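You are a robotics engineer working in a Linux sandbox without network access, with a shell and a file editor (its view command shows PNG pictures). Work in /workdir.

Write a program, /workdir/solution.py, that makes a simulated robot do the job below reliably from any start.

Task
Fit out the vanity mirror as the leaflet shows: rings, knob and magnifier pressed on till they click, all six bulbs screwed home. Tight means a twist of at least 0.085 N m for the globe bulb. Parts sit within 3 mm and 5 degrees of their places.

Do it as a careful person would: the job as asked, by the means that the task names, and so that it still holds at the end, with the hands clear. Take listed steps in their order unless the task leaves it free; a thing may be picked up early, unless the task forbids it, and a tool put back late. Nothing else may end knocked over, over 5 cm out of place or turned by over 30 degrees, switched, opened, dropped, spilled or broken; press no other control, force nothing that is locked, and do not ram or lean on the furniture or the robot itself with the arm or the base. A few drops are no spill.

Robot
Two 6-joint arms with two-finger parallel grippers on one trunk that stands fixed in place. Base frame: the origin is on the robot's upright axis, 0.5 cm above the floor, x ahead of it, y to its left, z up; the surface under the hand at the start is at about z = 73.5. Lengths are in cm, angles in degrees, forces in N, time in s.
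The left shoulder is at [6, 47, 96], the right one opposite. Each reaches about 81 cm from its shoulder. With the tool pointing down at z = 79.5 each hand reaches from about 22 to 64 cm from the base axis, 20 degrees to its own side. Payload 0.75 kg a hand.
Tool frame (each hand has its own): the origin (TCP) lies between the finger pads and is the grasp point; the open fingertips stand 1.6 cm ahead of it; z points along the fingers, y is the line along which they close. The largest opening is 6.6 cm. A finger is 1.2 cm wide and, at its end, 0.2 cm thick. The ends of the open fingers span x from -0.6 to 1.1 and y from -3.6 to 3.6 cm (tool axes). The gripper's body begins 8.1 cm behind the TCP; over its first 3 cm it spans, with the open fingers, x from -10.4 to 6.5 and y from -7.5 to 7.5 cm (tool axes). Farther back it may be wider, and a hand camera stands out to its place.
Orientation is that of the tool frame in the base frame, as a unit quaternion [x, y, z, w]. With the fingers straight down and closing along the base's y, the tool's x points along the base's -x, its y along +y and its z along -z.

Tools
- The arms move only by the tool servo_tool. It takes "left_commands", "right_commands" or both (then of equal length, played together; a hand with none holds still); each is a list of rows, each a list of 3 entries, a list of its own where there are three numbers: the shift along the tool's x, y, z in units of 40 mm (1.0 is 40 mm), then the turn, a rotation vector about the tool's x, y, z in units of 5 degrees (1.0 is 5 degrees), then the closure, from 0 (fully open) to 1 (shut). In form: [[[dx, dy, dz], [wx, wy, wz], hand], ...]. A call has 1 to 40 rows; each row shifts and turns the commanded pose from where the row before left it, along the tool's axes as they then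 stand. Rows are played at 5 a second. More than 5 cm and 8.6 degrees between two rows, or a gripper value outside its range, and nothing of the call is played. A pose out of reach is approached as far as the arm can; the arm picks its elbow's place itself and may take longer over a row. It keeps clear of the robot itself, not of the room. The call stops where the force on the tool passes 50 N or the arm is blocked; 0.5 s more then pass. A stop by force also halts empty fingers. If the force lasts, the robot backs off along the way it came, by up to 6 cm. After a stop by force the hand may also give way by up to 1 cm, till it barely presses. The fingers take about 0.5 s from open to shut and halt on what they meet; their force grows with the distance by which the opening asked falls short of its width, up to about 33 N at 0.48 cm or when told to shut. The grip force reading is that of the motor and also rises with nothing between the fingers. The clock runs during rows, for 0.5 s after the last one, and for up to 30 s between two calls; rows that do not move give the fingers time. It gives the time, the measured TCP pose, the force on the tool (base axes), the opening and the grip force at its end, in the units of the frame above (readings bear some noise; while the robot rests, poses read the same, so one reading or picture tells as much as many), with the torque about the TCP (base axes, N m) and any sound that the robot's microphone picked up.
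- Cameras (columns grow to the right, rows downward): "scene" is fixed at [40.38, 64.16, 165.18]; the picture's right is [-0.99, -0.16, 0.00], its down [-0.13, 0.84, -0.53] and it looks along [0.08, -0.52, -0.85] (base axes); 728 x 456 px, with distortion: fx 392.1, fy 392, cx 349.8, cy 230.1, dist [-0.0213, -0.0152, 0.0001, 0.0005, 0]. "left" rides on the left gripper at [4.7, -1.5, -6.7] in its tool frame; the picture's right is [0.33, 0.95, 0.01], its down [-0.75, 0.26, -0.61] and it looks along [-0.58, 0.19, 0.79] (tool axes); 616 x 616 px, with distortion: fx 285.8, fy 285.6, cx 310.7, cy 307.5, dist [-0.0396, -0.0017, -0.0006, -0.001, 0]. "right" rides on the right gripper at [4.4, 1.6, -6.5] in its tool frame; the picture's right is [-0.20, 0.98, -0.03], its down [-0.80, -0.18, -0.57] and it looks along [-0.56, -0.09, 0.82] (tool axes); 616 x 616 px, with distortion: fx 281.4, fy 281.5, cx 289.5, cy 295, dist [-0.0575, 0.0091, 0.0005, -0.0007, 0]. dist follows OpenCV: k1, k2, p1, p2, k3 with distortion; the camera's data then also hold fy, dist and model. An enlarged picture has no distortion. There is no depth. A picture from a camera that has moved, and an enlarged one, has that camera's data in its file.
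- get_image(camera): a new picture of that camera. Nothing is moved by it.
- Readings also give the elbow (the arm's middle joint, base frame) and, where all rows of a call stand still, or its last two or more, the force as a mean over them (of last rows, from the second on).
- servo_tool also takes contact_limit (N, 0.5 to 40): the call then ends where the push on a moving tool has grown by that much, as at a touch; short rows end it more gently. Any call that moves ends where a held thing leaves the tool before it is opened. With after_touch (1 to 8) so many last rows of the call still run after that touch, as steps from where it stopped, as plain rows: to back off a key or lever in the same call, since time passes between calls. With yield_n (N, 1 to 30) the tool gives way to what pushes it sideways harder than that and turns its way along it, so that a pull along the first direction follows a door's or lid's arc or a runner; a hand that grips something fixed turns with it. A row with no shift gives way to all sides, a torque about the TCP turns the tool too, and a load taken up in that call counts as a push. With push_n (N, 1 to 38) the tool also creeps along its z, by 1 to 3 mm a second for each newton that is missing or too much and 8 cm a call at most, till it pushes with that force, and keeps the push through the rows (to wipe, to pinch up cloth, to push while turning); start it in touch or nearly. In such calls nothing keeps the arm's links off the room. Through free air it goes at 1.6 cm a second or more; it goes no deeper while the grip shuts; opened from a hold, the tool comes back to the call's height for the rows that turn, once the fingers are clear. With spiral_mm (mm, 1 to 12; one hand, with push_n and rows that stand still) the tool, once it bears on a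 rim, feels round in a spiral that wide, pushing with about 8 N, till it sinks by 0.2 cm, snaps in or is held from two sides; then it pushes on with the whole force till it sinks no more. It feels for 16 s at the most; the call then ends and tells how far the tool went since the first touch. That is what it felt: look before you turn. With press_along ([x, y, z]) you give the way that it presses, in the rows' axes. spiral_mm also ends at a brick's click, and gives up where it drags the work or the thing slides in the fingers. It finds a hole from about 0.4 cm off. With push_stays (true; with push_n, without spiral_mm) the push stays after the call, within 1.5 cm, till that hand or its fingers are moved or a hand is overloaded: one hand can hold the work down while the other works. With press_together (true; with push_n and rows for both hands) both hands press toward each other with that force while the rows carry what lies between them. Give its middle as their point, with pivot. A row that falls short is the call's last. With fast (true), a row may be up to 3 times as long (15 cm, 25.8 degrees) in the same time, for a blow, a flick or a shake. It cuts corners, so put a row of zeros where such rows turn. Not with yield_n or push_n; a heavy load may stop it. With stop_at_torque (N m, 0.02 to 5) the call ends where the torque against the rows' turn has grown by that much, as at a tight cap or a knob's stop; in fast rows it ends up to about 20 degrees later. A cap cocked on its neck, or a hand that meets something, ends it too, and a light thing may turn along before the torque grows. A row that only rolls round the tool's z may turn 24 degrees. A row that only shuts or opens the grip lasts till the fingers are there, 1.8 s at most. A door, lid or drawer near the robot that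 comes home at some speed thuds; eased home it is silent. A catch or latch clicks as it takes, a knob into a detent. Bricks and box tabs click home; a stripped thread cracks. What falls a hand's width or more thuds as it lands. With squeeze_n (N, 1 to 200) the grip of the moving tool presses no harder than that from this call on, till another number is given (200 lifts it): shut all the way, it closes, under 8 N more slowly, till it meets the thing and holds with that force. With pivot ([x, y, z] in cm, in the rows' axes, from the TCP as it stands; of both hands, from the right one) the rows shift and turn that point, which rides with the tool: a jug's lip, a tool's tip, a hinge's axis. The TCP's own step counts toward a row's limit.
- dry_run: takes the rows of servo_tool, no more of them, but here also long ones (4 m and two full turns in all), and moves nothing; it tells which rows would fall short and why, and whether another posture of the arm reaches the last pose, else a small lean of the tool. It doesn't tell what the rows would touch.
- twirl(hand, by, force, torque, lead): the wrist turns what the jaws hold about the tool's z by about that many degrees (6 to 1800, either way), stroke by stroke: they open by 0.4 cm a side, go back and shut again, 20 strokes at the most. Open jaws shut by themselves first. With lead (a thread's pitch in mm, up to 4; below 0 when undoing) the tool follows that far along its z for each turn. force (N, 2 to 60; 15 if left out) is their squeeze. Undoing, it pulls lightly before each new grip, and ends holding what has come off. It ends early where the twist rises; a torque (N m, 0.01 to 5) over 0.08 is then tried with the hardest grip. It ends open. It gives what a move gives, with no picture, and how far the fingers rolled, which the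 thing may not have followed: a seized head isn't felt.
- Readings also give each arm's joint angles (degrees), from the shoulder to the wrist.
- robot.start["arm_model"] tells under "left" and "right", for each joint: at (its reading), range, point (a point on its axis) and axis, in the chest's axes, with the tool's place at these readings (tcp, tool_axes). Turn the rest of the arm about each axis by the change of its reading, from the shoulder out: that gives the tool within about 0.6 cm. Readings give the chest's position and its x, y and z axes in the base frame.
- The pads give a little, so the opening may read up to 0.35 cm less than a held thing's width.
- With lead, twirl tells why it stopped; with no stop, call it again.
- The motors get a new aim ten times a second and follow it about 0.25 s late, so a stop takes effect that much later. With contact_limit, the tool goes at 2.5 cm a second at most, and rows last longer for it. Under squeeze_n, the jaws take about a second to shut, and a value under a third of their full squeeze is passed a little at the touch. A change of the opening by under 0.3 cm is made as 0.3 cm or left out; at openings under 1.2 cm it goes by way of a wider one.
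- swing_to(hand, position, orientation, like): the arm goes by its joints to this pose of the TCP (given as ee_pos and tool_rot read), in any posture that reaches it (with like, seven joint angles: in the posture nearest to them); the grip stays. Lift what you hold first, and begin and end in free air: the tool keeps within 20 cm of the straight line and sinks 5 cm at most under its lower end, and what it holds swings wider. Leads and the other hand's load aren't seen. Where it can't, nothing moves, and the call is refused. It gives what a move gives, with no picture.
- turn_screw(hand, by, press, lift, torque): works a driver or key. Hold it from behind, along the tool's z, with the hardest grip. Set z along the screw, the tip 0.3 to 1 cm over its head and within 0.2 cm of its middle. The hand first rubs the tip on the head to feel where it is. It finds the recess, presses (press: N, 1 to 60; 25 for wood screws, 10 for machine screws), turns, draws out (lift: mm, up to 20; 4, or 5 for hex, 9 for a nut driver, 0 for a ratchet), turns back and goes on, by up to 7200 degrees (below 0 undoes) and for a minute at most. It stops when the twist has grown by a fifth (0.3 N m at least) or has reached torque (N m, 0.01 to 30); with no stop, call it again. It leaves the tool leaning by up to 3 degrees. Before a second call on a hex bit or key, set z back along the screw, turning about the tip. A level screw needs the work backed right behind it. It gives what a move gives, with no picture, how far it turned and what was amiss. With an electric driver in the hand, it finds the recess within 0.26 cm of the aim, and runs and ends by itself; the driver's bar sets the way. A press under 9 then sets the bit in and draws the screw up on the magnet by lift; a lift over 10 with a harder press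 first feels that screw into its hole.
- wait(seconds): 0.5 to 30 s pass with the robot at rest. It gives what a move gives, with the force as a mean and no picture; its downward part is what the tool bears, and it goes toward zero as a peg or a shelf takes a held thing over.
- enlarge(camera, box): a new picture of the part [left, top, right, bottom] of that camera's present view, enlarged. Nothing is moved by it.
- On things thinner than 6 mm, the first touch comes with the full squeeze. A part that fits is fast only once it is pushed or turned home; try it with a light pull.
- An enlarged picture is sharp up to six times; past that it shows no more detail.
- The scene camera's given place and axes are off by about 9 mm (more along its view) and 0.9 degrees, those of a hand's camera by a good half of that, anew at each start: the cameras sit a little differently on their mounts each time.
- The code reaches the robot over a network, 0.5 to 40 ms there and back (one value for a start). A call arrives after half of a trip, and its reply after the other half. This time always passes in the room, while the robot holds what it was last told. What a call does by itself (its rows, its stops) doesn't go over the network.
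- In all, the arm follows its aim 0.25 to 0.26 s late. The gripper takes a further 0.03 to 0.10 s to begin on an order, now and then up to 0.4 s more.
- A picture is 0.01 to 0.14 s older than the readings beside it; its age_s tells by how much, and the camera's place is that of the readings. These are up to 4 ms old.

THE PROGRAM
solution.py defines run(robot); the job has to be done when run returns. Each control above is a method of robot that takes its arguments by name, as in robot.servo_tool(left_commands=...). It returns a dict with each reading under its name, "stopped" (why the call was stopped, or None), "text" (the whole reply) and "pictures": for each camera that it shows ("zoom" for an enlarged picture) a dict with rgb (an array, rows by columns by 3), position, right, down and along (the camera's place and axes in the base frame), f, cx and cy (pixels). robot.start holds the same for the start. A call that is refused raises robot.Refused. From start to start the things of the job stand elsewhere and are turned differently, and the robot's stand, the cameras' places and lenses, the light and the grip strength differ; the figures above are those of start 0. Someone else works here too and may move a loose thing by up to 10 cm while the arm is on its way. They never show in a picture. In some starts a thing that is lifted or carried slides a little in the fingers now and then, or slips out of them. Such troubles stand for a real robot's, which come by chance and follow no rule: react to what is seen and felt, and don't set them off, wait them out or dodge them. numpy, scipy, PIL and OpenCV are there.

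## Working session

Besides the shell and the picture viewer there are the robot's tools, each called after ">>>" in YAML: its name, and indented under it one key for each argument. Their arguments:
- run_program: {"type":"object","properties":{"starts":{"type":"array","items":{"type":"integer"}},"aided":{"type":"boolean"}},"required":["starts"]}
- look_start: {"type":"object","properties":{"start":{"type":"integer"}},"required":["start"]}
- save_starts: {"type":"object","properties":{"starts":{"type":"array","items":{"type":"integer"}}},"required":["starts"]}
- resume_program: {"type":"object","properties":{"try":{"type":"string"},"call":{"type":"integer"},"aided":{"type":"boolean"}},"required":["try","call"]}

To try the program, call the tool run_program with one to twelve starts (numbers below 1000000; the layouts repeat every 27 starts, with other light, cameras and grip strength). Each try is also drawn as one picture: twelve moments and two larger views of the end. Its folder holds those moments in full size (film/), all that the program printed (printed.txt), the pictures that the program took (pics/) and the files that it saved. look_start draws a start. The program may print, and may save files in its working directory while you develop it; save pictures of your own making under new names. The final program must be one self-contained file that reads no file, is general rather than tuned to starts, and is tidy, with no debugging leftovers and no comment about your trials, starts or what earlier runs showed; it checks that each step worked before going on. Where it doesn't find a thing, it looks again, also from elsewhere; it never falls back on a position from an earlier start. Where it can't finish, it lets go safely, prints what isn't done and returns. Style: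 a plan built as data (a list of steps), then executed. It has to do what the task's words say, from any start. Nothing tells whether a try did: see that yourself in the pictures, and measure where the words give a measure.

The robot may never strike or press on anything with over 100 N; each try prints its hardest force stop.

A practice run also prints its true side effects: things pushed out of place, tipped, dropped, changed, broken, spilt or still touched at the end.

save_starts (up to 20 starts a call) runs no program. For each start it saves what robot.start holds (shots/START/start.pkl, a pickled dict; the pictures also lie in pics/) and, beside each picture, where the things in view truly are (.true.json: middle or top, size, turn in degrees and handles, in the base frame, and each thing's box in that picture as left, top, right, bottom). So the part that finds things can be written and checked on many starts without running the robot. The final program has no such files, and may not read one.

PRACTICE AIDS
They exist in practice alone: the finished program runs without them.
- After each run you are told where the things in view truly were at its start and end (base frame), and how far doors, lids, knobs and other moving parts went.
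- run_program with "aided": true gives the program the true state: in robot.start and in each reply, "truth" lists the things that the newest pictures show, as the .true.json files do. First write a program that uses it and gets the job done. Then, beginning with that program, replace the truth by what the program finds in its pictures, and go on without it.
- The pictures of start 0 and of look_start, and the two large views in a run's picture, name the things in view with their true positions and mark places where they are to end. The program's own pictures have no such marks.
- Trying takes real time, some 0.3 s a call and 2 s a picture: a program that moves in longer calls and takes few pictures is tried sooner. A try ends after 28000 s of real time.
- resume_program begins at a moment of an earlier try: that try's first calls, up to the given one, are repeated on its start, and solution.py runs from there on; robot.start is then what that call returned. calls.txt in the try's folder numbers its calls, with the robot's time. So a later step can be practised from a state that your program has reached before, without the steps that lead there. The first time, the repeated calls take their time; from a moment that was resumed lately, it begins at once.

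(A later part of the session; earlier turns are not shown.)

```bash
cd /workdir && ls && wc -l src/*.py && cat build.sh
```

```text
__pycache__
build.sh
exp
pics
runs
shots
solution.py
src
start0
tmp
  172 src/a_base.py
  220 src/b_vision.py
  140 src/c_shapes.py
   84 src/d_calibration.py
  229 src/e_arm.py
  230 src/f_search.py
  320 src/g_bench.py
  181 src/h_routes.py
  357 src/i_fitter.py
   28 src/j_run.py
 1961 total
#!/bin/bash
# build.sh        -> final solution.py ; build.sh e5 -> dev experiment
cd /workdir
if [ -z "$1" ]; then cat src/*.py > solution.py; else cat src/*.py exp/dev.py exp/help.py exp/$1.py > solution.py; fi
python -m py_compile solution.py && wc -l solution.py
```

```bash
cd /workdir && cat src/a_*.py src/b_*.py
```

```text
"""Fits out the vanity mirror: knob and magnifier, six trim rings, six bulbs.

Lengths are in cm, angles in degrees, forces in N. The hand cameras follow the mirror's edges to learn how
far each arm truly is from its readings, and every part is measured in the fingers before it is put on.
"""
import copy
import math
from dataclasses import dataclass, replace

import cv2
import numpy as np
from scipy.spatial.transform import Rotation

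# ---------------------------------------------------------------- geometry

SIDE = {"left": -1.0, "right": 1.0}
UPPER_ARM, ELBOW_OFFSET, FOREARM, HAND = 30.585, 11.227, 30.0, 19.97
TOOL_AXES = np.array([[0.0, 0.0, 1.0], [0.0, 1.0, 0.0], [-1.0, 0.0, 0.0]])
X, Y, Z = np.eye(3)


class Trouble(Exception):
    """A step did not work as planned."""


def norm(v):
    return float(np.linalg.norm(v))


def unit(v):
    return np.asarray(v, float) / max(norm(v), 1e-9)


def units(vectors):
    return vectors / (np.linalg.norm(vectors, axis=-1, keepdims=True) + 1e-9)


def flat(v):
    return np.array([v[0], v[1], 0.0])


def heading(v):
    return math.degrees(math.atan2(v[1], v[0]))


def wrap(angle):
    return (angle + 180.0) % 360.0 - 180.0


def ramp(values, low, high):
    return np.clip((values - low) / (high - low), 0.0, 1.0)


def combinations(*ranges):
    return [values.ravel().astype(float) for values in np.meshgrid(*ranges, indexing="ij")]


def angle_between(a, b):
    return math.degrees(math.acos(np.clip(unit(a) @ unit(b), -1.0, 1.0)))


def turn(vector):
    """Rotation matrix of a rotation vector in degrees."""
    return cv2.Rodrigues(np.radians(np.asarray(vector, float)))[0]


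def spin(axis, angles):
    """Rotation matrices about one axis, for an angle or an array of them."""
    cross, angles = np.cross(np.eye(3), axis), np.radians(angles)[..., None, None]
    return np.eye(3) + np.sin(angles) * cross + (1.0 - np.cos(angles)) * (cross @ cross)


def turn_of(matrix):
    return Rotation.from_matrix(matrix).as_rotvec(degrees=True)


def turn_between(a, b):
    return turn(unit(np.cross(a, b)) * angle_between(a, b))


@dataclass
class Pose:
    """A rotation and a position, or equally shaped arrays of them."""
    R: np.ndarray
    p: np.ndarray

    def __matmul__(self, other):
        return Pose(self.R @ other.R, (self.R @ other.p[..., None])[..., 0] + self.p)

    def __call__(self, points):
        points = np.asarray(points, float)
        return points @ self.R.swapaxes(-1, -2) + (self.p if points.ndim == 1 else self.p[..., None, :])

    def __getitem__(self, index):
        return Pose(self.R[index], self.p[index])

    def inverse(self):
        return Pose(self.R.T, -self.R.T @ self.p)

    def shifted(self, by):
        return Pose(self.R, self.p + by)

    def nudged(self, step):
        """Shifted by step[:3] and turned about its own origin by step[3:]."""
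        return Pose(turn(step[3:]) @ self.R, self.p + step[:3])

    def step_to(self, other):
        return np.r_[other.p - self.p, turn_of(other.R @ self.R.T)]


def upright(position, yaw=0.0):
    rotation = spin(Z, yaw)
    return Pose(rotation, position + np.zeros(rotation.shape[:-1]))


def shoulder(hand):
    return np.array([6.0, -47.0 * SIDE[hand], 96.0])


def links(hand, q):
    """Tool pose, and a point on and the direction of each joint's axis."""
    s, root = SIDE[hand], shoulder(hand)
    waist = turn(Z * s * q[0])
    elbow = root + waist @ turn(Y * (q[1] + ELBOW_OFFSET)) @ (Z * UPPER_ARM)
    forearm = waist @ turn(Y * (q[1] + q[2] - 90.0))
    wrist = elbow + forearm[:, 0] * FOREARM
    rolled = forearm @ turn(X * s * q[3])
    flange = rolled @ turn(Y * q[4]) @ turn(X * s * q[5])
    points = np.array([root, root, elbow, wrist, wrist, wrist])
    axes = np.array([s * Z, waist[:, 1], waist[:, 1], s * forearm[:, 0], rolled[:, 1], s * flange[:, 0]])
    return Pose(flange @ TOOL_AXES, wrist + flange[:, 0] * HAND), points, axes


def forward(hand, q):
    return links(hand, q)[0]


def jacobian(hand, q):
    """Tool shift and turn for one degree of each joint."""
    tool, points, axes = links(hand, q)
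    return np.c_[np.radians(np.cross(axes, tool.p - points)), axes].T


def inverse(hand, tool):
    """Joint angles of tool poses, with the wrist bent the positive way; NaN where out of reach."""
    s = SIDE[hand]
    wrist = tool.p - tool.R[..., 2] * HAND - shoulder(hand)
    span = np.linalg.norm(wrist, axis=-1)
    span = np.where((span > 12.0) & (span < UPPER_ARM + FOREARM - 0.02), span, np.nan)
    waist, rise = np.arctan2(wrist[..., 1], wrist[..., 0]), np.arcsin(wrist[..., 2] / span)
    upper = np.arccos((UPPER_ARM ** 2 + span ** 2 - FOREARM ** 2) / (2 * UPPER_ARM * span))
    fore = np.arccos((FOREARM ** 2 + span ** 2 - UPPER_ARM ** 2) / (2 * FOREARM * span))
    lift, pitch = np.pi / 2 - rise - upper - np.radians(ELBOW_OFFSET), fore - rise
    rest = spin(Y, -np.degrees(pitch)) @ spin(Z, -np.degrees(waist)) @ tool.R @ TOOL_AXES.T
    bend = np.arccos(np.clip(rest[..., 0, 0], -1.0, 1.0))
    roll, twist = np.arctan2(rest[..., 1, 0], -rest[..., 2, 0]), np.arctan2(rest[..., 0, 1], rest[..., 0, 2])
    return np.degrees(np.stack([s * waist, lift, pitch + np.pi / 2 - lift, s * roll, bend, s * twist], -1))


def leaning(position, toward, lean, roll=0.0):
    """A tool pose that points down and by `lean` toward the heading `toward`. With no roll about its z
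    the fingers close level and the camera is on the under side."""
    rotation = spin(Z, toward) @ spin(Y, 90.0 - lean) @ TOOL_AXES @ spin(Z, roll)
    return Pose(rotation, position + np.zeros(rotation.shape[:-1]))


def outward(hand, position):
    return heading(np.asarray(position) - shoulder(hand))


def radius(hand, position):
    return norm(flat(np.asarray(position) - shoulder(hand)))


# ---------------------------------------------------------------- pictures and edge fitting

GREY = np.array([0.33, 0.34, 0.33])
RED, GREEN, BLUE = np.eye(3)
ANY_CHANGE = np.zeros(3)


class View:
    """A picture with its lens and the pose of its camera."""

    def __init__(self, picture, pose=None):
        self.pose = pose
        self.image = cv2.GaussianBlur(np.asarray(picture["rgb"], np.float32), (0, 0), 0.7)
        self.size = np.array(self.image.shape[1::-1])
        self.focal = np.array([picture["f"], picture.get("fy", picture["f"])], float)
        self.centre = np.array([picture["cx"], picture["cy"]], float)
        self.dist = np.array(picture.get("dist", np.zeros(5)), float)
        self.covered = np.zeros(self.image.shape[:2], np.uint8)

    def depth(self, points):
        return (np.asarray(points) - self.pose.p) @ self.pose.R[:, 2]

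    def project(self, points):
        local = (np.asarray(points, float) - self.pose.p) @ self.pose.R
        xy = local[..., :2] / np.maximum(local[..., 2:], 1e-2)
        x, y = xy[..., 0], xy[..., 1]
        r2 = np.minimum(x * x + y * y, 3.5)
        k1, k2, p1, p2, k3 = self.dist
        radial = 1.0 + r2 * (k1 + r2 * (k2 + r2 * k3))
        cx, cy = np.clip(x, -2.0, 2.0), np.clip(y, -2.0, 2.0)
        bent = np.stack([x * radial + 2 * p1 * cx * cy + p2 * (r2 + 2 * cx * cx),
                         y * radial + 2 * p2 * cx * cy + p1 * (r2 + 2 * cy * cy)], -1)
        return np.clip(bent * self.focal + self.centre, -2e4, 2e4)

    def pixels_per_cm(self, point):
        return self.focal[0] / max(self.depth(point), 1.0)

    def sample(self, uv, image=None):
        uv = np.asarray(uv, np.float32)
        image = self.image if image is None else image
        count = uv.size // 2
        grid = np.zeros((count // 1000 + 1, 1000, 2), np.float32)
        grid.reshape(-1, 2)[:count] = uv.reshape(-1, 2)
        values = cv2.remap(image, grid, None, cv2.INTER_LINEAR, borderMode=cv2.BORDER_REPLICATE)
        return values.reshape(-1, *image.shape[2:])[:count].reshape(uv.shape[:-1] + image.shape[2:])

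    def shows(self, uv):
        """Which pixels lie in the picture and are not marked as covered."""
        inside = np.all((uv > 4.0) & (uv < self.size - 5.0), axis=-1)
        return inside & (self.sample(uv, self.covered) == 0)

    def cover(self, points, margin=3):
        """Marks the convex body around these points as hiding what lies behind it."""
        points = np.asarray(points)
        points = points[self.depth(points) > 0.3]
        if len(points) >= 3:
            hull = cv2.convexHull(np.round(self.project(points)).astype(np.int32))
            cv2.fillConvexPoly(self.covered, hull, 255)
            cv2.polylines(self.covered, [hull], True, 255, 2 * margin + 1)


@dataclass
class Contour:
    """Points of a body's edge with their normals in the picture. Along the normal the mix of colours
    `channel` rises; with ANY_CHANGE the colour only has to differ."""
    points: np.ndarray
    normals: np.ndarray
    channel: np.ndarray
    weight: float = 1.0

    def only(self, chosen):
        return Contour(self.points[chosen], self.normals[chosen], self.channel, self.weight)


def circle(radius, height, count=48):
    angles = np.linspace(0.0, 2.0 * np.pi, count, endpoint=False)
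    return np.c_[radius * np.cos(angles), radius * np.sin(angles), np.full(count, height)]


def lathe(*profile, count=48):
    return np.concatenate([circle(radius, height, count) for radius, height in profile])


def segment(start, end, count):
    return np.asarray(start) + np.linspace(0.0, 1.0, count)[:, None] * (np.asarray(end) - start)


def outline(view, pose, points, channel, weight=1.0):
    """The contour around the convex hull of these points, as the view sees it."""
    world = pose(points)
    uv = view.project(world)
    if view.depth(world).min() < 1.0 or np.any(uv.max(0) < 0) or np.any(uv.min(0) > view.size):
        return []
    hull = cv2.convexHull(uv.astype(np.float32), returnPoints=False)[:, 0]
    after = np.roll(hull, -1)
    sides = uv[after] - uv[hull]
    lengths = np.linalg.norm(sides, axis=1) + 1e-9
    ends = np.cumsum(lengths)
    count = int(np.clip(ends[-1] / 4.0, 16, 72))
    along = (np.arange(count) + 0.5) * ends[-1] / count
    k = np.searchsorted(ends, along)
    share = ((ends[k] - along) / lengths[k])[:, None]
    chosen = points[hull[k]] * share + points[after[k]] * (1.0 - share)
    normals = np.c_[sides[k, 1], -sides[k, 0]] / lengths[k, None]
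    normals *= np.sign(np.sum(normals * (uv[hull[k]] - uv.mean(0))))
    return [Contour(chosen, normals, channel, weight)]


def curve(view, pose, points, outward, channel, weight=1.0):
    """The contour along a row of points, its normals on the side of `outward`."""
    world = pose(points)
    uv = view.project(world)
    tangent = np.gradient(uv, axis=0)
    normals = np.c_[tangent[:, 1], -tangent[:, 0]]
    normals /= np.linalg.norm(normals, axis=1, keepdims=True) + 1e-9
    beside = view.project(pose(points + 0.05 * np.asarray(outward))) - uv
    normals *= np.sign(np.sum(normals * beside, axis=1))[:, None]
    ahead = view.depth(world) > 1.0
    return [Contour(points[ahead], normals[ahead], channel, weight)]


def rim(view, pose, radius, height, channel, weight=1.0, facing=-1.0):
    """The contour of a circle about the body's axis; only where it is turned to the eye by over `facing`."""
    points = circle(radius, height, 40)
    points = np.r_[points[-1:], points, points[:1]]
    eye = unit(flat(pose.inverse()(view.pose.p)))
    return [c.only(c.points @ eye >= facing * radius) for c in curve(view, pose, points, points * [1, 1, 0], channel, weight)]


def gather(view, pose, contours):
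    """Joins contours into arrays, leaving out the points that the view does not show."""
    contours = contours or [Contour(np.zeros((0, 3)), np.zeros((0, 2)), GREY)]
    counts = [len(c.points) for c in contours]
    columns = [np.concatenate([c.points for c in contours]), np.concatenate([c.normals for c in contours])]
    columns += [np.repeat([getattr(c, name) for c in contours], counts, axis=0) for name in ("channel", "weight")]
    shown = view.shows(view.project(pose(columns[0])))
    return [column[shown] for column in columns]


def rise_of(steps, channel):
    """How much each step of colour counts as the edge that its channel asks for."""
    return np.where(channel.any(-1), np.sum(steps * channel, -1), 0.58 * np.linalg.norm(steps, axis=-1))


def find_edges(view, uv, normals, channel, reach):
    """For each point, how far along its normal the best edge lies, and whether there is one."""
    offsets = np.arange(-reach - 1.0, reach + 1.01, 0.5)
    colours = view.sample(uv[:, None] + offsets[:, None] * normals[:, None])
    rise = rise_of(colours[:, 2:] - colours[:, :-2], channel[:, None])
    offsets = offsets[1:-1]
    peak = (rise[:, 1:-1] >= rise[:, :-2]) & (rise[:, 1:-1] >= rise[:, 2:])
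    merit = np.sqrt(np.maximum(rise[:, 1:-1], 0.0)) * peak * np.exp(-0.5 * (offsets[1:-1] / reach) ** 2)
    k, rows = merit.argmax(1) + 1, np.arange(len(uv))
    before, top, after = rise[rows, k - 1], rise[rows, k], rise[rows, k + 1]
    fine = np.clip((before - after) / np.minimum(before - 2.0 * top + after, -1e-6), -1.0, 1.0)
    return offsets[k] + 0.25 * fine, (top > 2.5) & peak[rows, k - 1]


def contrast(view, shape, pose, shifts, gap=2.0):
    """How well the shape's contours match the picture, for each of many small shifts of its pose."""
    points, normals, channel, weight = gather(view, pose, shape(view, pose))
    if len(points) < 8:
        return np.zeros(len(shifts))
    keep = np.linspace(0, len(points) - 1, min(len(points), 160)).astype(int)
    uv = view.project(pose(points[keep])[None] + shifts[:, None])
    step = view.sample(uv + gap * normals[keep]) - view.sample(uv - gap * normals[keep])
    rise = rise_of(step, channel[keep]) * np.where(channel[keep].any(-1), 1.0, 0.5)
    return (np.tanh(rise / 25.0) * view.shows(uv)) @ weight[keep] / weight[keep].sum()


def best_shift(view, shape, pose, axes, span, gap=2.0, depths=(0.0,)):
    """The pose, shifted along two axes by up to `span` and along the view by one of `depths`, where the
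    contours match best."""
    scale = view.pixels_per_cm(pose.p)
    marks = np.linspace(-span, span, 2 * int(np.clip(span * scale / gap, 1, 16)) + 1)
    shifts = np.stack(np.meshgrid(marks, marks), -1).reshape(-1, 2) @ np.asarray(axes)
    shifts = np.concatenate([shifts + depth * unit(pose.p - view.pose.p) for depth in depths])
    gap = max(gap, (marks[1] - marks[0]) * scale)
    return pose.shifted(shifts[contrast(view, shape, pose, shifts, gap).argmax()])


@dataclass
class Fit:
    pose: Pose
    covariance: np.ndarray
    support: float
    matches: int


def fit_pose(view, shape, prior, covariance, reaches=(6, 4, 3, 2), start=None):
    """The pose near `prior` at which the contours of shape(view, pose) lie on the picture's edges."""
    stiffness = np.linalg.inv(covariance)
    step = np.zeros(6) if start is None else prior.step_to(start)
    for reach in reaches:
        pose = prior.nudged(step)
        points, normals, channel, weight = gather(view, pose, shape(view, pose))
        if len(points) < 8:
            return Fit(prior, covariance, 0.0, 0)
        uv = view.project(pose(points))
        offsets, found = find_edges(view, uv, normals, channel, reach)
        edges = uv + offsets[:, None] * normals

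        def misses(trial):
            return np.sum((view.project(prior.nudged(trial)(points)) - edges) * normals, axis=1)

        slopes = np.array([misses(step + 1e-3 * e) - misses(step) for e in np.eye(6)]).T * 1e3
        for scale in (0.5 * reach, 0.35 * reach, 0.25 * reach):
            miss = misses(step)
            trust = found * weight / 0.8 ** 2 / (1.0 + (miss / scale) ** 2) ** 2
            information = slopes.T @ (slopes * trust[:, None]) + stiffness
            step = step - np.linalg.solve(information, slopes.T @ (trust * miss) + stiffness @ step)
    on_edge = found & (np.abs(misses(step)) < 0.5 * reaches[-1])
    support = float(on_edge @ weight / weight.sum())
    return Fit(prior.nudged(step), np.linalg.inv(information), support, int(on_edge.sum()))


def spread(*deviations):
    return np.diag(np.square(np.concatenate([np.atleast_1d(d) for d in deviations]).astype(float)))
```

```bash
cd /workdir && cat src/c_*.py src/d_*.py src/e_*.py
```

```text
# ---------------------------------------------------------------- shapes

FULL_OPENING, TIP_AHEAD = 6.6, 1.6

# The mirror's frame lies in the middle of its top face; the pegs are on the side of negative y.
PLATE_HALF, PLATE_HEIGHT, PLATE_ROUNDING = (15.0, 13.5), 2.6, 0.4
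SOCKETS = [np.array([x, y, 0.0]) for x in (-11.6, 11.6) for y in (-8.0, 0.5, 9.0)]
SOCKET_RADIUS, SOCKET_HEIGHT = 1.0, 1.6
THICK_PEG, THIN_PEG, PEG_HEIGHT = np.array([-3.5, -10.0, 0.0]), np.array([4.0, -10.0, 0.0]), 1.0
SOCKET_BODY = lathe((SOCKET_RADIUS, 0.0), (SOCKET_RADIUS, SOCKET_HEIGHT))
PLATE_TOP = np.transpose(combinations((-PLATE_HALF[0], PLATE_HALF[0]), (-PLATE_HALF[1], PLATE_HALF[1]), (0.0,)))
GLASS_CORNERS = np.array([[-8.3, -6.4, 0.0], [8.3, -6.4, 0.0], [8.3, 12.2, 0.0], [-8.3, 12.2, 0.0]])


def finger_corners(sign, opening):
    """The two corners of a fingertip, and the way their edges run for each cm toward the wrist."""
    face = sign * opening / 2.0
    near, far = np.array([0.945, face + sign * 0.02, TIP_AHEAD]), np.array([-0.095, face, TIP_AHEAD])
    return near, far, np.array([0.192, sign * 0.46, -1.0]), np.array([-0.341, sign * 0.09, -1.0])


def open_fingers(view, tool):
    contours = []
    for sign in (-1.0, 1.0):
        near, far, near_edge, far_edge = finger_corners(sign, FULL_OPENING)
        inside = np.array([0.0, sign * 3.9, 0.5])
        for points in (segment(near + 0.35 * near_edge, near + 2.6 * near_edge, 14),
                       segment(far + 0.35 * far_edge, far + 3.1 * far_edge, 14),
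                       segment(0.65 * near + 0.35 * far, 0.12 * near + 0.88 * far, 6)):
            contours += curve(view, tool, points, points - inside, GREY)
    return contours


def cover_fingers(view, tool, opening):
    for sign in (-1.0, 1.0):
        near, far, near_edge, far_edge = finger_corners(sign, opening)
        back = np.linspace(0.0, 9.0, 10)[:, None]
        view.cover(tool(np.r_[near + back * near_edge, far + back * far_edge]))
        knuckle = [[x, near[1] + sign * y, z] for x, y, z in
                   ((1.8, 0.3, -2.0), (1.9, 2.6, -2.0), (1.0, 4.2, -2.2), (2.4, 0.3, -6.0), (2.4, 4.0, -6.0),
                    (-2.5, 4.5, -6.0), (-2.5, 0.8, -6.0))]
        view.cover(tool(knuckle))


def plate_contours(view, pose):
    """The plate's rounded rim and the edges of its glass."""
    eye = pose.inverse()(view.pose.p)
    contours = []
    for axis, other in ((0, 1), (1, 0)):
        for sign in (-1.0, 1.0):
            outward, along = sign * np.eye(3)[axis], np.eye(3)[other]
            facing = eye @ outward > PLATE_HALF[axis]
            height = 0.6 - PLATE_HEIGHT if facing else -PLATE_ROUNDING
            core = outward * (PLATE_HALF[axis] - PLATE_ROUNDING) + Z * height
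            grazing = unit(np.cross(along, eye - core))
            grazing *= np.sign(grazing @ outward)
            reach = along * (PLATE_HALF[other] - 1.0)
            points = segment(core - reach, core + reach, 64) + PLATE_ROUNDING * grazing
            contours += curve(view, pose, points, grazing, -RED, 0.2 if facing else 0.7)
    for start, end in zip(GLASS_CORNERS, np.roll(GLASS_CORNERS, -1, axis=0)):
        points = segment(start, end, 46)[1:-1]
        contours += curve(view, pose, points, np.cross(unit(end - start), Z), ANY_CHANGE, 0.5)
    return contours


# The frame of a ring, the knob or the magnifier lies in the middle of its under side.
RING_BODY = lathe((1.9, 0.0), (1.9, 1.0), (1.6, 1.3))
KNOB_BODY = lathe((1.3, 0.0), (1.3, 1.65), (1.15, 1.8))
MAGNIFIER_BODY = lathe((2.7, 0.0), (2.7, 1.38), (2.58, 1.5))


def ring_contours(view, pose):
    return (outline(view, pose, lathe((1.9, 1.0), (1.6, 1.3)), ANY_CHANGE) + rim(view, pose, 1.03, 1.3, ANY_CHANGE)
            + rim(view, pose, 1.6, 1.3, ANY_CHANGE, 0.5, facing=0.0))


def knob_contours(view, pose):
    return outline(view, pose, KNOB_BODY, GREEN) + rim(view, pose, 1.15, 1.8, ANY_CHANGE, 0.2, facing=0.3)


def magnifier_contours(view, pose):
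    wall = [c.only(c.points[:, 2] < 1.3) for c in outline(view, pose, MAGNIFIER_BODY, GREEN)]
    top = [c.only(c.points[:, 2] >= 1.3) for c in outline(view, pose, MAGNIFIER_BODY, ANY_CHANGE, 0.5)]
    return wall + top + rim(view, pose, 2.46, 1.5, ANY_CHANGE)


# A bulb's frame lies in the middle of its globe, with the thread along negative z.
GLOBE_RADIUS, BULB_TIP = 1.99, np.array([0.0, 0.0, -4.5])
NECK, THREAD = lathe((1.12, -1.65), (0.85, -2.6)), lathe((0.67, -2.6), (0.67, -4.1), (0.3, -4.5))
GLOBE = lathe(*((GLOBE_RADIUS * math.cos(a), GLOBE_RADIUS * math.sin(a)) for a in np.linspace(-1.3, 1.3, 7)), count=24)


def globe_contours(view, pose, channel=ANY_CHANGE):
    eye = pose.inverse()(view.pose.p)
    share = min(GLOBE_RADIUS / norm(eye), 0.9)
    points = GLOBE_RADIUS * circle(math.sqrt(1.0 - share ** 2), share, 48) @ turn_between(Z, eye).T
    points = np.r_[points[-1:], points, points[:1]]
    return [c.only(c.points[:, 2] > -1.45) for c in curve(view, pose, points, points, channel)]


def base_contours(view, pose):
    """The outlines of a bulb's neck and thread, where the globe doesn't hide them."""
    eye = pose.inverse()(view.pose.p)

    def beside_globe(points):
        rays = points - eye
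        return np.linalg.norm(np.cross(rays, eye), axis=1) > (GLOBE_RADIUS + 0.1) * np.linalg.norm(rays, axis=1)

    contours = [c.only(beside_globe(c.points) & (c.points[:, 2] < -1.7))
                for c in outline(view, pose, NECK, ANY_CHANGE)]
    return contours + [c.only(beside_globe(c.points) & (c.points[:, 2] < -3.0))
                       for c in outline(view, pose, THREAD, ANY_CHANGE, 0.3)]


def bulb_contours(view, pose):
    return globe_contours(view, pose) + base_contours(view, pose)


def finger_points(opening):
    """Points on the fingers' outside."""
    return np.array([[x, sign * (opening / 2.0 + y), TIP_AHEAD - back]
                     for back in (0.0, 0.8, 1.7, 2.8, 4.2, 5.8, 7.5) for sign in (-1.0, 1.0)
                     for x in (max(-0.1 - 0.34 * back, -2.5), 0.95 + 0.19 * back)
                     for y in (0.0, min(0.2 + 0.46 * back, 3.6))])


def box_points(*spans):
    """Points on the outside of a box, about 2.5 cm apart."""
    points = np.transpose(combinations(*(np.linspace(low, high, round((high - low) / 2.5) + 1) for low, high in spans)))
    return points[np.any((points == points.min(0)) | (points == points.max(0)), axis=1)]


# The gripper's rail, its bracket, its linkage, the camera and the wrist.
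GRIPPER_BODY = np.concatenate([box_points((-2.8, 2.8), (-7.8, 7.8), (-9.5, -6.8)),
                               box_points((-10.7, -5.0), (-3.4, 3.4), (-12.5, -7.8)),
                               box_points((4.5, 6.8), (-6.0, 6.0), (-11.0, -7.8)),
                               box_points((3.6, 5.8), (-2.6, 2.6), (-7.8, -6.0)),
                               np.transpose(combinations((-3.8, 0.0, 3.8), (-3.8, 0.0, 3.8), (-15.0, -19.0, -23.5)))])


# ---------------------------------------------------------------- calibration

class Calibration:
    """A Kalman filter over the mirror's place and over what each arm's readings miss: the joints' zero
    points, their sag, and how the tool and the shoulder sit."""

    ARM_SPREAD = [2.0] * 6 + [0.3] * 4 + [0.1] * 3 + [0.4] * 3 + [0.4] * 3 + [0.3] * 3
    SLOTS = {"left": slice(0, 22), "right": slice(22, 44), "mirror": slice(44, 48)}
    VIEW_NOISE = spread([0.025] * 3, [0.07] * 3)

    def __init__(self):
        self.state = np.zeros(48)
        self.covariance = spread(self.ARM_SPREAD, self.ARM_SPREAD, np.ones(4))

    def joint_errors(self, hand, q, state):
        values = state[self.SLOTS[hand]]
        angles = np.radians([q[..., 1] + ELBOW_OFFSET, q[..., 1] + q[..., 2] - 90.0, q[..., 3], q[..., 4]])
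        (sin_lift, sin_pitch, sin_roll, sin_bend), (_, cos_pitch, cos_roll, cos_bend) = np.sin(angles), np.cos(angles)
        elbow_load = cos_pitch + 0.4 * (cos_pitch * cos_bend - sin_pitch * sin_bend * cos_roll)
        loads = [0.6 * (sin_lift + elbow_load), elbow_load, cos_pitch * sin_roll * sin_bend,
                 cos_pitch * cos_bend * cos_roll - sin_pitch * sin_bend]
        return values[:6] + (np.stack(loads, -1) * values[6:10]) @ np.eye(6)[1:5]

    def mountings(self, hand, state):
        """How the tool sits on the wrist, and the arm on the trunk."""
        values = state[self.SLOTS[hand]]
        root, tilt = shoulder(hand), turn(values[19:22])
        return Pose(turn(values[13:16]), values[10:13]), Pose(tilt, root + values[16:19] - tilt @ root)

    def tool(self, hand, q, state=None):
        """Where the tool truly is at these joint readings."""
        state = self.state if state is None else state
        tool, base = self.mountings(hand, state)
        return base @ forward(hand, q + self.joint_errors(hand, q, state)) @ tool

    def joints(self, hand, pose):
        """The joint readings at which the tool truly has this pose; NaN if out of reach."""
        tool, base = self.mountings(hand, self.state)
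        q = inverse(hand, base.inverse() @ pose @ tool.inverse())
        return q - self.joint_errors(hand, q, self.state)

    def mirror(self, state=None):
        values = (self.state if state is None else state)[self.SLOTS["mirror"]]
        return upright(values[:3], values[3])

    def place_mirror(self, pose, deviations):
        slots = self.SLOTS["mirror"]
        self.state[slots] = np.r_[pose.p, heading(pose.R[:, 0])]
        self.covariance[slots, :] = self.covariance[:, slots] = 0.0
        self.covariance[slots, slots] = spread(deviations)

    def loosen_mirror(self, shift, yaw):
        slots = self.SLOTS["mirror"]
        self.covariance[slots, slots] += spread(shift, shift, 0.0, yaw)

    def slopes(self, hand, q):
        """How the mirror, as seen from the tool, moves with each value of the state."""
        tool, mirror = self.tool(hand, q), self.mirror()
        return np.array([mirror.step_to(tool @ self.tool(hand, q, nudged).inverse() @ self.mirror(nudged))
                         for nudged in self.state + 1e-3 * np.eye(48)]).T * 1e3

    def expectation(self, hand, q):
        """The covariance of the mirror's pose in a picture taken at these readings."""
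        slopes = self.slopes(hand, q)
        return slopes @ self.covariance @ slopes.T + self.view_noise(hand, q)

    def view_noise(self, hand, q):
        lever = np.eye(6)
        lever[:3, 3:] = np.radians(np.cross(np.eye(3), self.mirror().p - self.tool(hand, q).p)).T
        return lever @ self.VIEW_NOISE @ lever.T

    def learn(self, hand, q, fit):
        """Takes in a fit of the mirror to a picture whose camera was placed by the present state."""
        seen = self.tool(hand, q).inverse() @ fit.pose
        noise, before = 4.0 * fit.covariance + self.view_noise(hand, q), self.state.copy()
        for _ in range(2):
            slopes = self.slopes(hand, q)
            miss = self.mirror().step_to(self.tool(hand, q) @ seen) + slopes @ (self.state - before)
            gain = np.linalg.solve(slopes @ self.covariance @ slopes.T + noise, slopes @ self.covariance).T
            self.state = before + gain @ miss
        self.covariance = self.covariance - gain @ slopes @ self.covariance
        self.covariance = 0.5 * (self.covariance + self.covariance.T)


# ---------------------------------------------------------------- arms

LOWEST = np.array([-170.0, -100.0, 25.0, -160.0, 10.0, -171.0])
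HIGHEST = np.array([170.0, 69.5, 150.0, 160.0, 121.0, 171.0])
EASY_MARGINS, SPARE_MARGINS = np.array([[10.0, 3.0, 12.0, 30.0, 25.0, 12.0], [4.0, 4.0, 13.0, 10.0, 7.0, 8.0]])
FOLDED, HOME, STRETCHED = np.array([[0.0, -15.0, 120.0, 0.0, 77.0, 0.0], [0.0, 2.0, 103.0, 0.0, 75.0, 0.0],
                                    [0.0, 35.0, 54.0, 0.0, 91.0, 0.0]])
WAIST, TWIST = np.eye(6)[[0, 5]]


def refined(hand, q, tool, turn_spread):
    """Joint readings made finer by a reading of the tool's pose."""
    weights = 1.0 / np.square([0.01] * 3 + [turn_spread] * 3)
    slopes, stiffness = jacobian(hand, q), np.eye(6) / 0.04 ** 2
    pull = slopes.T * weights
    return q + np.linalg.solve(pull @ slopes + stiffness, pull @ forward(hand, q).step_to(tool))


def closure_for(opening):
    return float(np.clip(1.0 - opening / FULL_OPENING, 0.0, 1.0))


def camera_pose(picture):
    left, _, right = np.linalg.svd(np.array([picture["right"], picture["down"], picture["along"]], float).T)
    return Pose(left @ right, np.array(picture["position"], float))


class Arm:
    """One arm, led along paths of joint angles. A soft joint trails its command by its friction, so each
    joint's command leads it by as much as it was last found to need in that direction."""

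    STIFFNESS = np.array([4.0, 4.5, 4.0, 2.0, 2.5, 0.3])
    USUAL_LEADS = np.array([[0.15, -0.2, 0.0, 0.2, 0.2, 0.1], [-0.15, -2.2, -0.65, -0.2, -0.35, -0.1]])
    NEGLIGIBLE = np.array([0.015, 0.015, 0.025, 0.05, 0.05, 0.1])

    def __init__(self, robot, hand, calibration):
        self.robot, self.hand, self.calibration = robot, hand, calibration
        self.closure, self.clicked, self.palette, self.load = 0.0, False, None, None
        self.read(robot.start)
        self.q = np.delete(robot.start["arm_model"][hand]["at"], 2).astype(float)
        self.command, self.way, self.leads = self.q.copy(), -np.ones(6), self.USUAL_LEADS.copy()
        self.given_mount = forward(hand, self.q).inverse() @ camera_pose(robot.start["pictures"][hand])
        self.mount = self.given_mount

    def read(self, reply):
        def reading(name):
            return np.array(reply[f"{self.hand}_{name}"], float)

        tool = Pose(Rotation.from_quat(reading("tool_rot")).as_matrix(), reading("ee_pos"))
        self.q = refined(self.hand, np.delete(reading("joint angles"), 2), tool, 0.05)
        self.force = reading("mean force" if f"{self.hand}_mean force" in reply else "wrist_force")
        self.torque, self.opening = reading("torque"), float(reading("grip_width"))
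        self.stopped = reply.get("stopped")
        self.listen(reply)

    def listen(self, reply):
        self.clicked |= any(sound in str(reply.get("heard")) for sound in ("snap", "click"))

    @property
    def pose(self):
        return self.calibration.tool(self.hand, self.q)

    @property
    def at_home(self):
        return bool(np.abs(self.q - HOME).max() < 6.0)

    def carried(self):
        """The load, which is kept in the tool's frame, as it stands in the room."""
        return self.load and replace(self.load, pose=self.pose @ self.load.pose)

    def strain(self, poses):
        """How near its limits the arm is at each of these true tool poses; infinite beyond them."""
        q = self.calibration.joints(self.hand, poses)
        room = np.minimum(q - LOWEST, HIGHEST - q)
        cost = 3.0 * np.sum(ramp(room, EASY_MARGINS, 0.0) ** 2, axis=-1) + (q[..., 3] / 110.0) ** 2
        return np.where(np.all(room >= 0.0, axis=-1), cost, np.inf)

    def joints(self, pose):
        """The joint readings for a true tool pose."""
        q = self.calibration.joints(self.hand, pose)
        if not np.all((q > LOWEST - SPARE_MARGINS) & (q < HIGHEST + SPARE_MARGINS)):
            raise Trouble(f"the {self.hand} arm cannot reach that far")
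        return q

    def jump(self, goal):
        """Swings to these joint readings by the robot's own means, which also makes its command known."""
        tool = forward(self.hand, goal)
        self.read(self.robot.swing_to(hand=self.hand, position=list(tool.p), like=list(np.insert(goal, 2, 0.0)),
                                      orientation=list(Rotation.from_matrix(tool.R).as_quat())))
        self.command = np.array(goal, float)

    def send(self, commands, **options):
        """Plays commanded joint angles, one row for each; a step too long for a row is split."""
        rows, ends, before = [], [], self.command
        for command in commands:
            step = forward(self.hand, before).step_to(forward(self.hand, command))
            pieces = int(max(norm(step[:3]) / 4.5, norm(step[3:]) / 7.8)) + 1
            for end in segment(before, command, pieces + 1)[1:]:
                shift = forward(self.hand, before).inverse() @ forward(self.hand, end)
                rows.append([list(shift.p / 4.0), list(turn_of(shift.R) / 5.0), self.closure])
                ends.append(end)
                before = end
        for first in range(0, len(rows), 40):
            self.read(self.robot.servo_tool(**{f"{self.hand}_commands": rows[first:first + 40]}, **options))
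            self.command = ends[first:first + 40][-1]
            if self.stopped:
                self.command = self.q.copy()
                return False
        return True

    def lead(self):
        return np.where(self.way > 0.0, self.leads[0], self.leads[1])

    def follow(self, path, free=True, **options):
        """Moves through these joint readings and tells whether it got through unstopped. In free air it
        learns the leads."""
        start, reached, command, commands = self.q, self.q, self.command, []
        for q in path:
            moving = (np.abs(q - reached) > self.NEGLIGIBLE) | (self.way * (q - reached) > 0.0) & (reached != start)
            self.way = np.where(moving, np.sign(q - reached), self.way)
            reached = np.where(moving, q, reached)
            command = np.where(moving, reached + self.lead(), command)
            commands.append(command)
        if not self.send(commands, **options):
            return False
        if free:
            slid = self.way * (self.q - start) > 0.3
            self.leads += slid * (self.command - self.q - self.lead()) * np.where(self.way == [[1.0], [-1.0]], 0.6, 0.2)
        return True

    def move(self, path):
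        """Follows a path through free air."""
        if not self.follow(path):
            raise Trouble(f"the {self.hand} arm was stopped: {self.stopped}")

    def arc(self, start, goal):
        """The joint readings along the even way between two postures."""
        length = norm(forward(self.hand, goal).p - forward(self.hand, start).p)
        return list(segment(start, goal, int(max(length / 3.2, np.abs(goal - start).max() / 6.0)) + 2)[1:])

    def swing(self, goal):
        self.move(self.arc(self.q, goal) + [goal])

    def line(self, goal, pace):
        """The joint readings along the straight way to a pose, easing out at the end."""
        start = self.pose
        step = start.step_to(goal)
        count = int(max(norm(step[:3]) / pace, norm(step[3:]) / 5.0)) + 1
        shares = np.r_[np.arange(1, count) / count, 1.0 - 0.5 / count, 1.0 - 0.2 / count, 1.0, 1.0]
        return [self.joints(start.nudged(share * step)) for share in shares]

    def glide(self, goal, pace=1.5):
        self.move(self.line(goal, pace))

    def raised(self, pose, by):
        """The pose lifted by as much of this as the arm can."""
        lifts = np.linspace(0.0, by, 12)
        return pose.shifted(Z * max([0.0] + [h for h in lifts if np.isfinite(self.strain(pose.shifted(Z * h)))]))

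    def rise(self, by):
        self.glide(self.raised(self.pose, by), 2.0)

    def grip(self, opening, squeeze=200):
        self.closure = closure_for(opening)
        self.send([self.command] * (3 if squeeze == 200 else 6), squeeze_n=squeeze)

    def roll(self, stages, squeeze):
        """Takes each stage in turn: sets the fingers to its opening, then rolls about the tool's z by its angle.
        Tells whether it got through unstopped."""
        rows = []
        for opening, angle in stages:
            waits = 0 if closure_for(opening) == self.closure else 2 if opening else 5
            count, self.closure = int(abs(angle) / 22.0) + 1, closure_for(opening)
            for step in [0.0] * waits + [angle / count] * count + [0.0]:
                rows.append([[0.0, 0.0, 0.0], [0.0, 0.0, step / 5.0], self.closure])
            self.command = self.command + TWIST * SIDE[self.hand] * angle
        for first in range(0, len(rows), 40):
            self.read(self.robot.servo_tool(**{f"{self.hand}_commands": rows[first:first + 40]}, squeeze_n=squeeze))
            if self.stopped:
                self.command = self.q.copy()
                return False
        return True

    def feel_round(self):
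        """Bears down and feels round in a spiral till what the fingers hold sinks into place."""
        rows = [[[0.0, 0.0, 0.0], [0.0, 0.0, 0.0], self.closure]] * 3
        self.read(self.robot.servo_tool(**{f"{self.hand}_commands": rows}, push_n=9, spiral_mm=4,
                                        press_along=list(-self.pose.R[2])))
        self.command = self.q.copy()

    def bear_down(self, point, force):
        """The change of the command that adds this force at a point which rests on something."""
        _, points, axes = links(self.hand, self.q)
        return np.cross(axes, point - points) @ force / 100.0 / self.STIFFNESS

    def look(self):
        reply = self.robot.get_image(camera=self.hand)
        self.listen(reply)
        picture = reply["pictures"][self.hand]
        self.q = refined(self.hand, self.q, camera_pose(picture) @ self.given_mount.inverse(), 0.02)
        view = HandView(picture, self)
        view.place()
        return view

    def find_mount(self, views):
        """Learns from the open fingers' outline how the camera truly sits on the hand."""
        view, tool = copy.copy(views[0]), upright(np.zeros(3))
        view.image = np.max([other.image for other in views], axis=0)
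        view.pose, view.covered = self.given_mount, np.zeros_like(view.covered)
        start = best_shift(view, open_fingers, tool, view.pose.R.T[:2], 1.3, 3.0, np.arange(-1.8, 1.9, 0.3))
        fit = fit_pose(view, open_fingers, tool, spread([0.6] * 3, [0.3] * 3), (12, 8, 5, 3, 2), start)
        self.mount = fit.pose.inverse() @ self.given_mount
        return fit.support


class HandView(View):
    """A picture from a hand's camera, which can be placed anew when more is known of the arm."""

    def __init__(self, picture, arm):
        super().__init__(picture)
        self.arm, self.q, self.opening = arm, arm.q, arm.opening

    def place(self):
        tool = self.arm.calibration.tool(self.arm.hand, self.q)
        self.pose = tool @ self.arm.mount
        self.covered[:] = 0
        cover_fingers(self, tool, self.opening)
```

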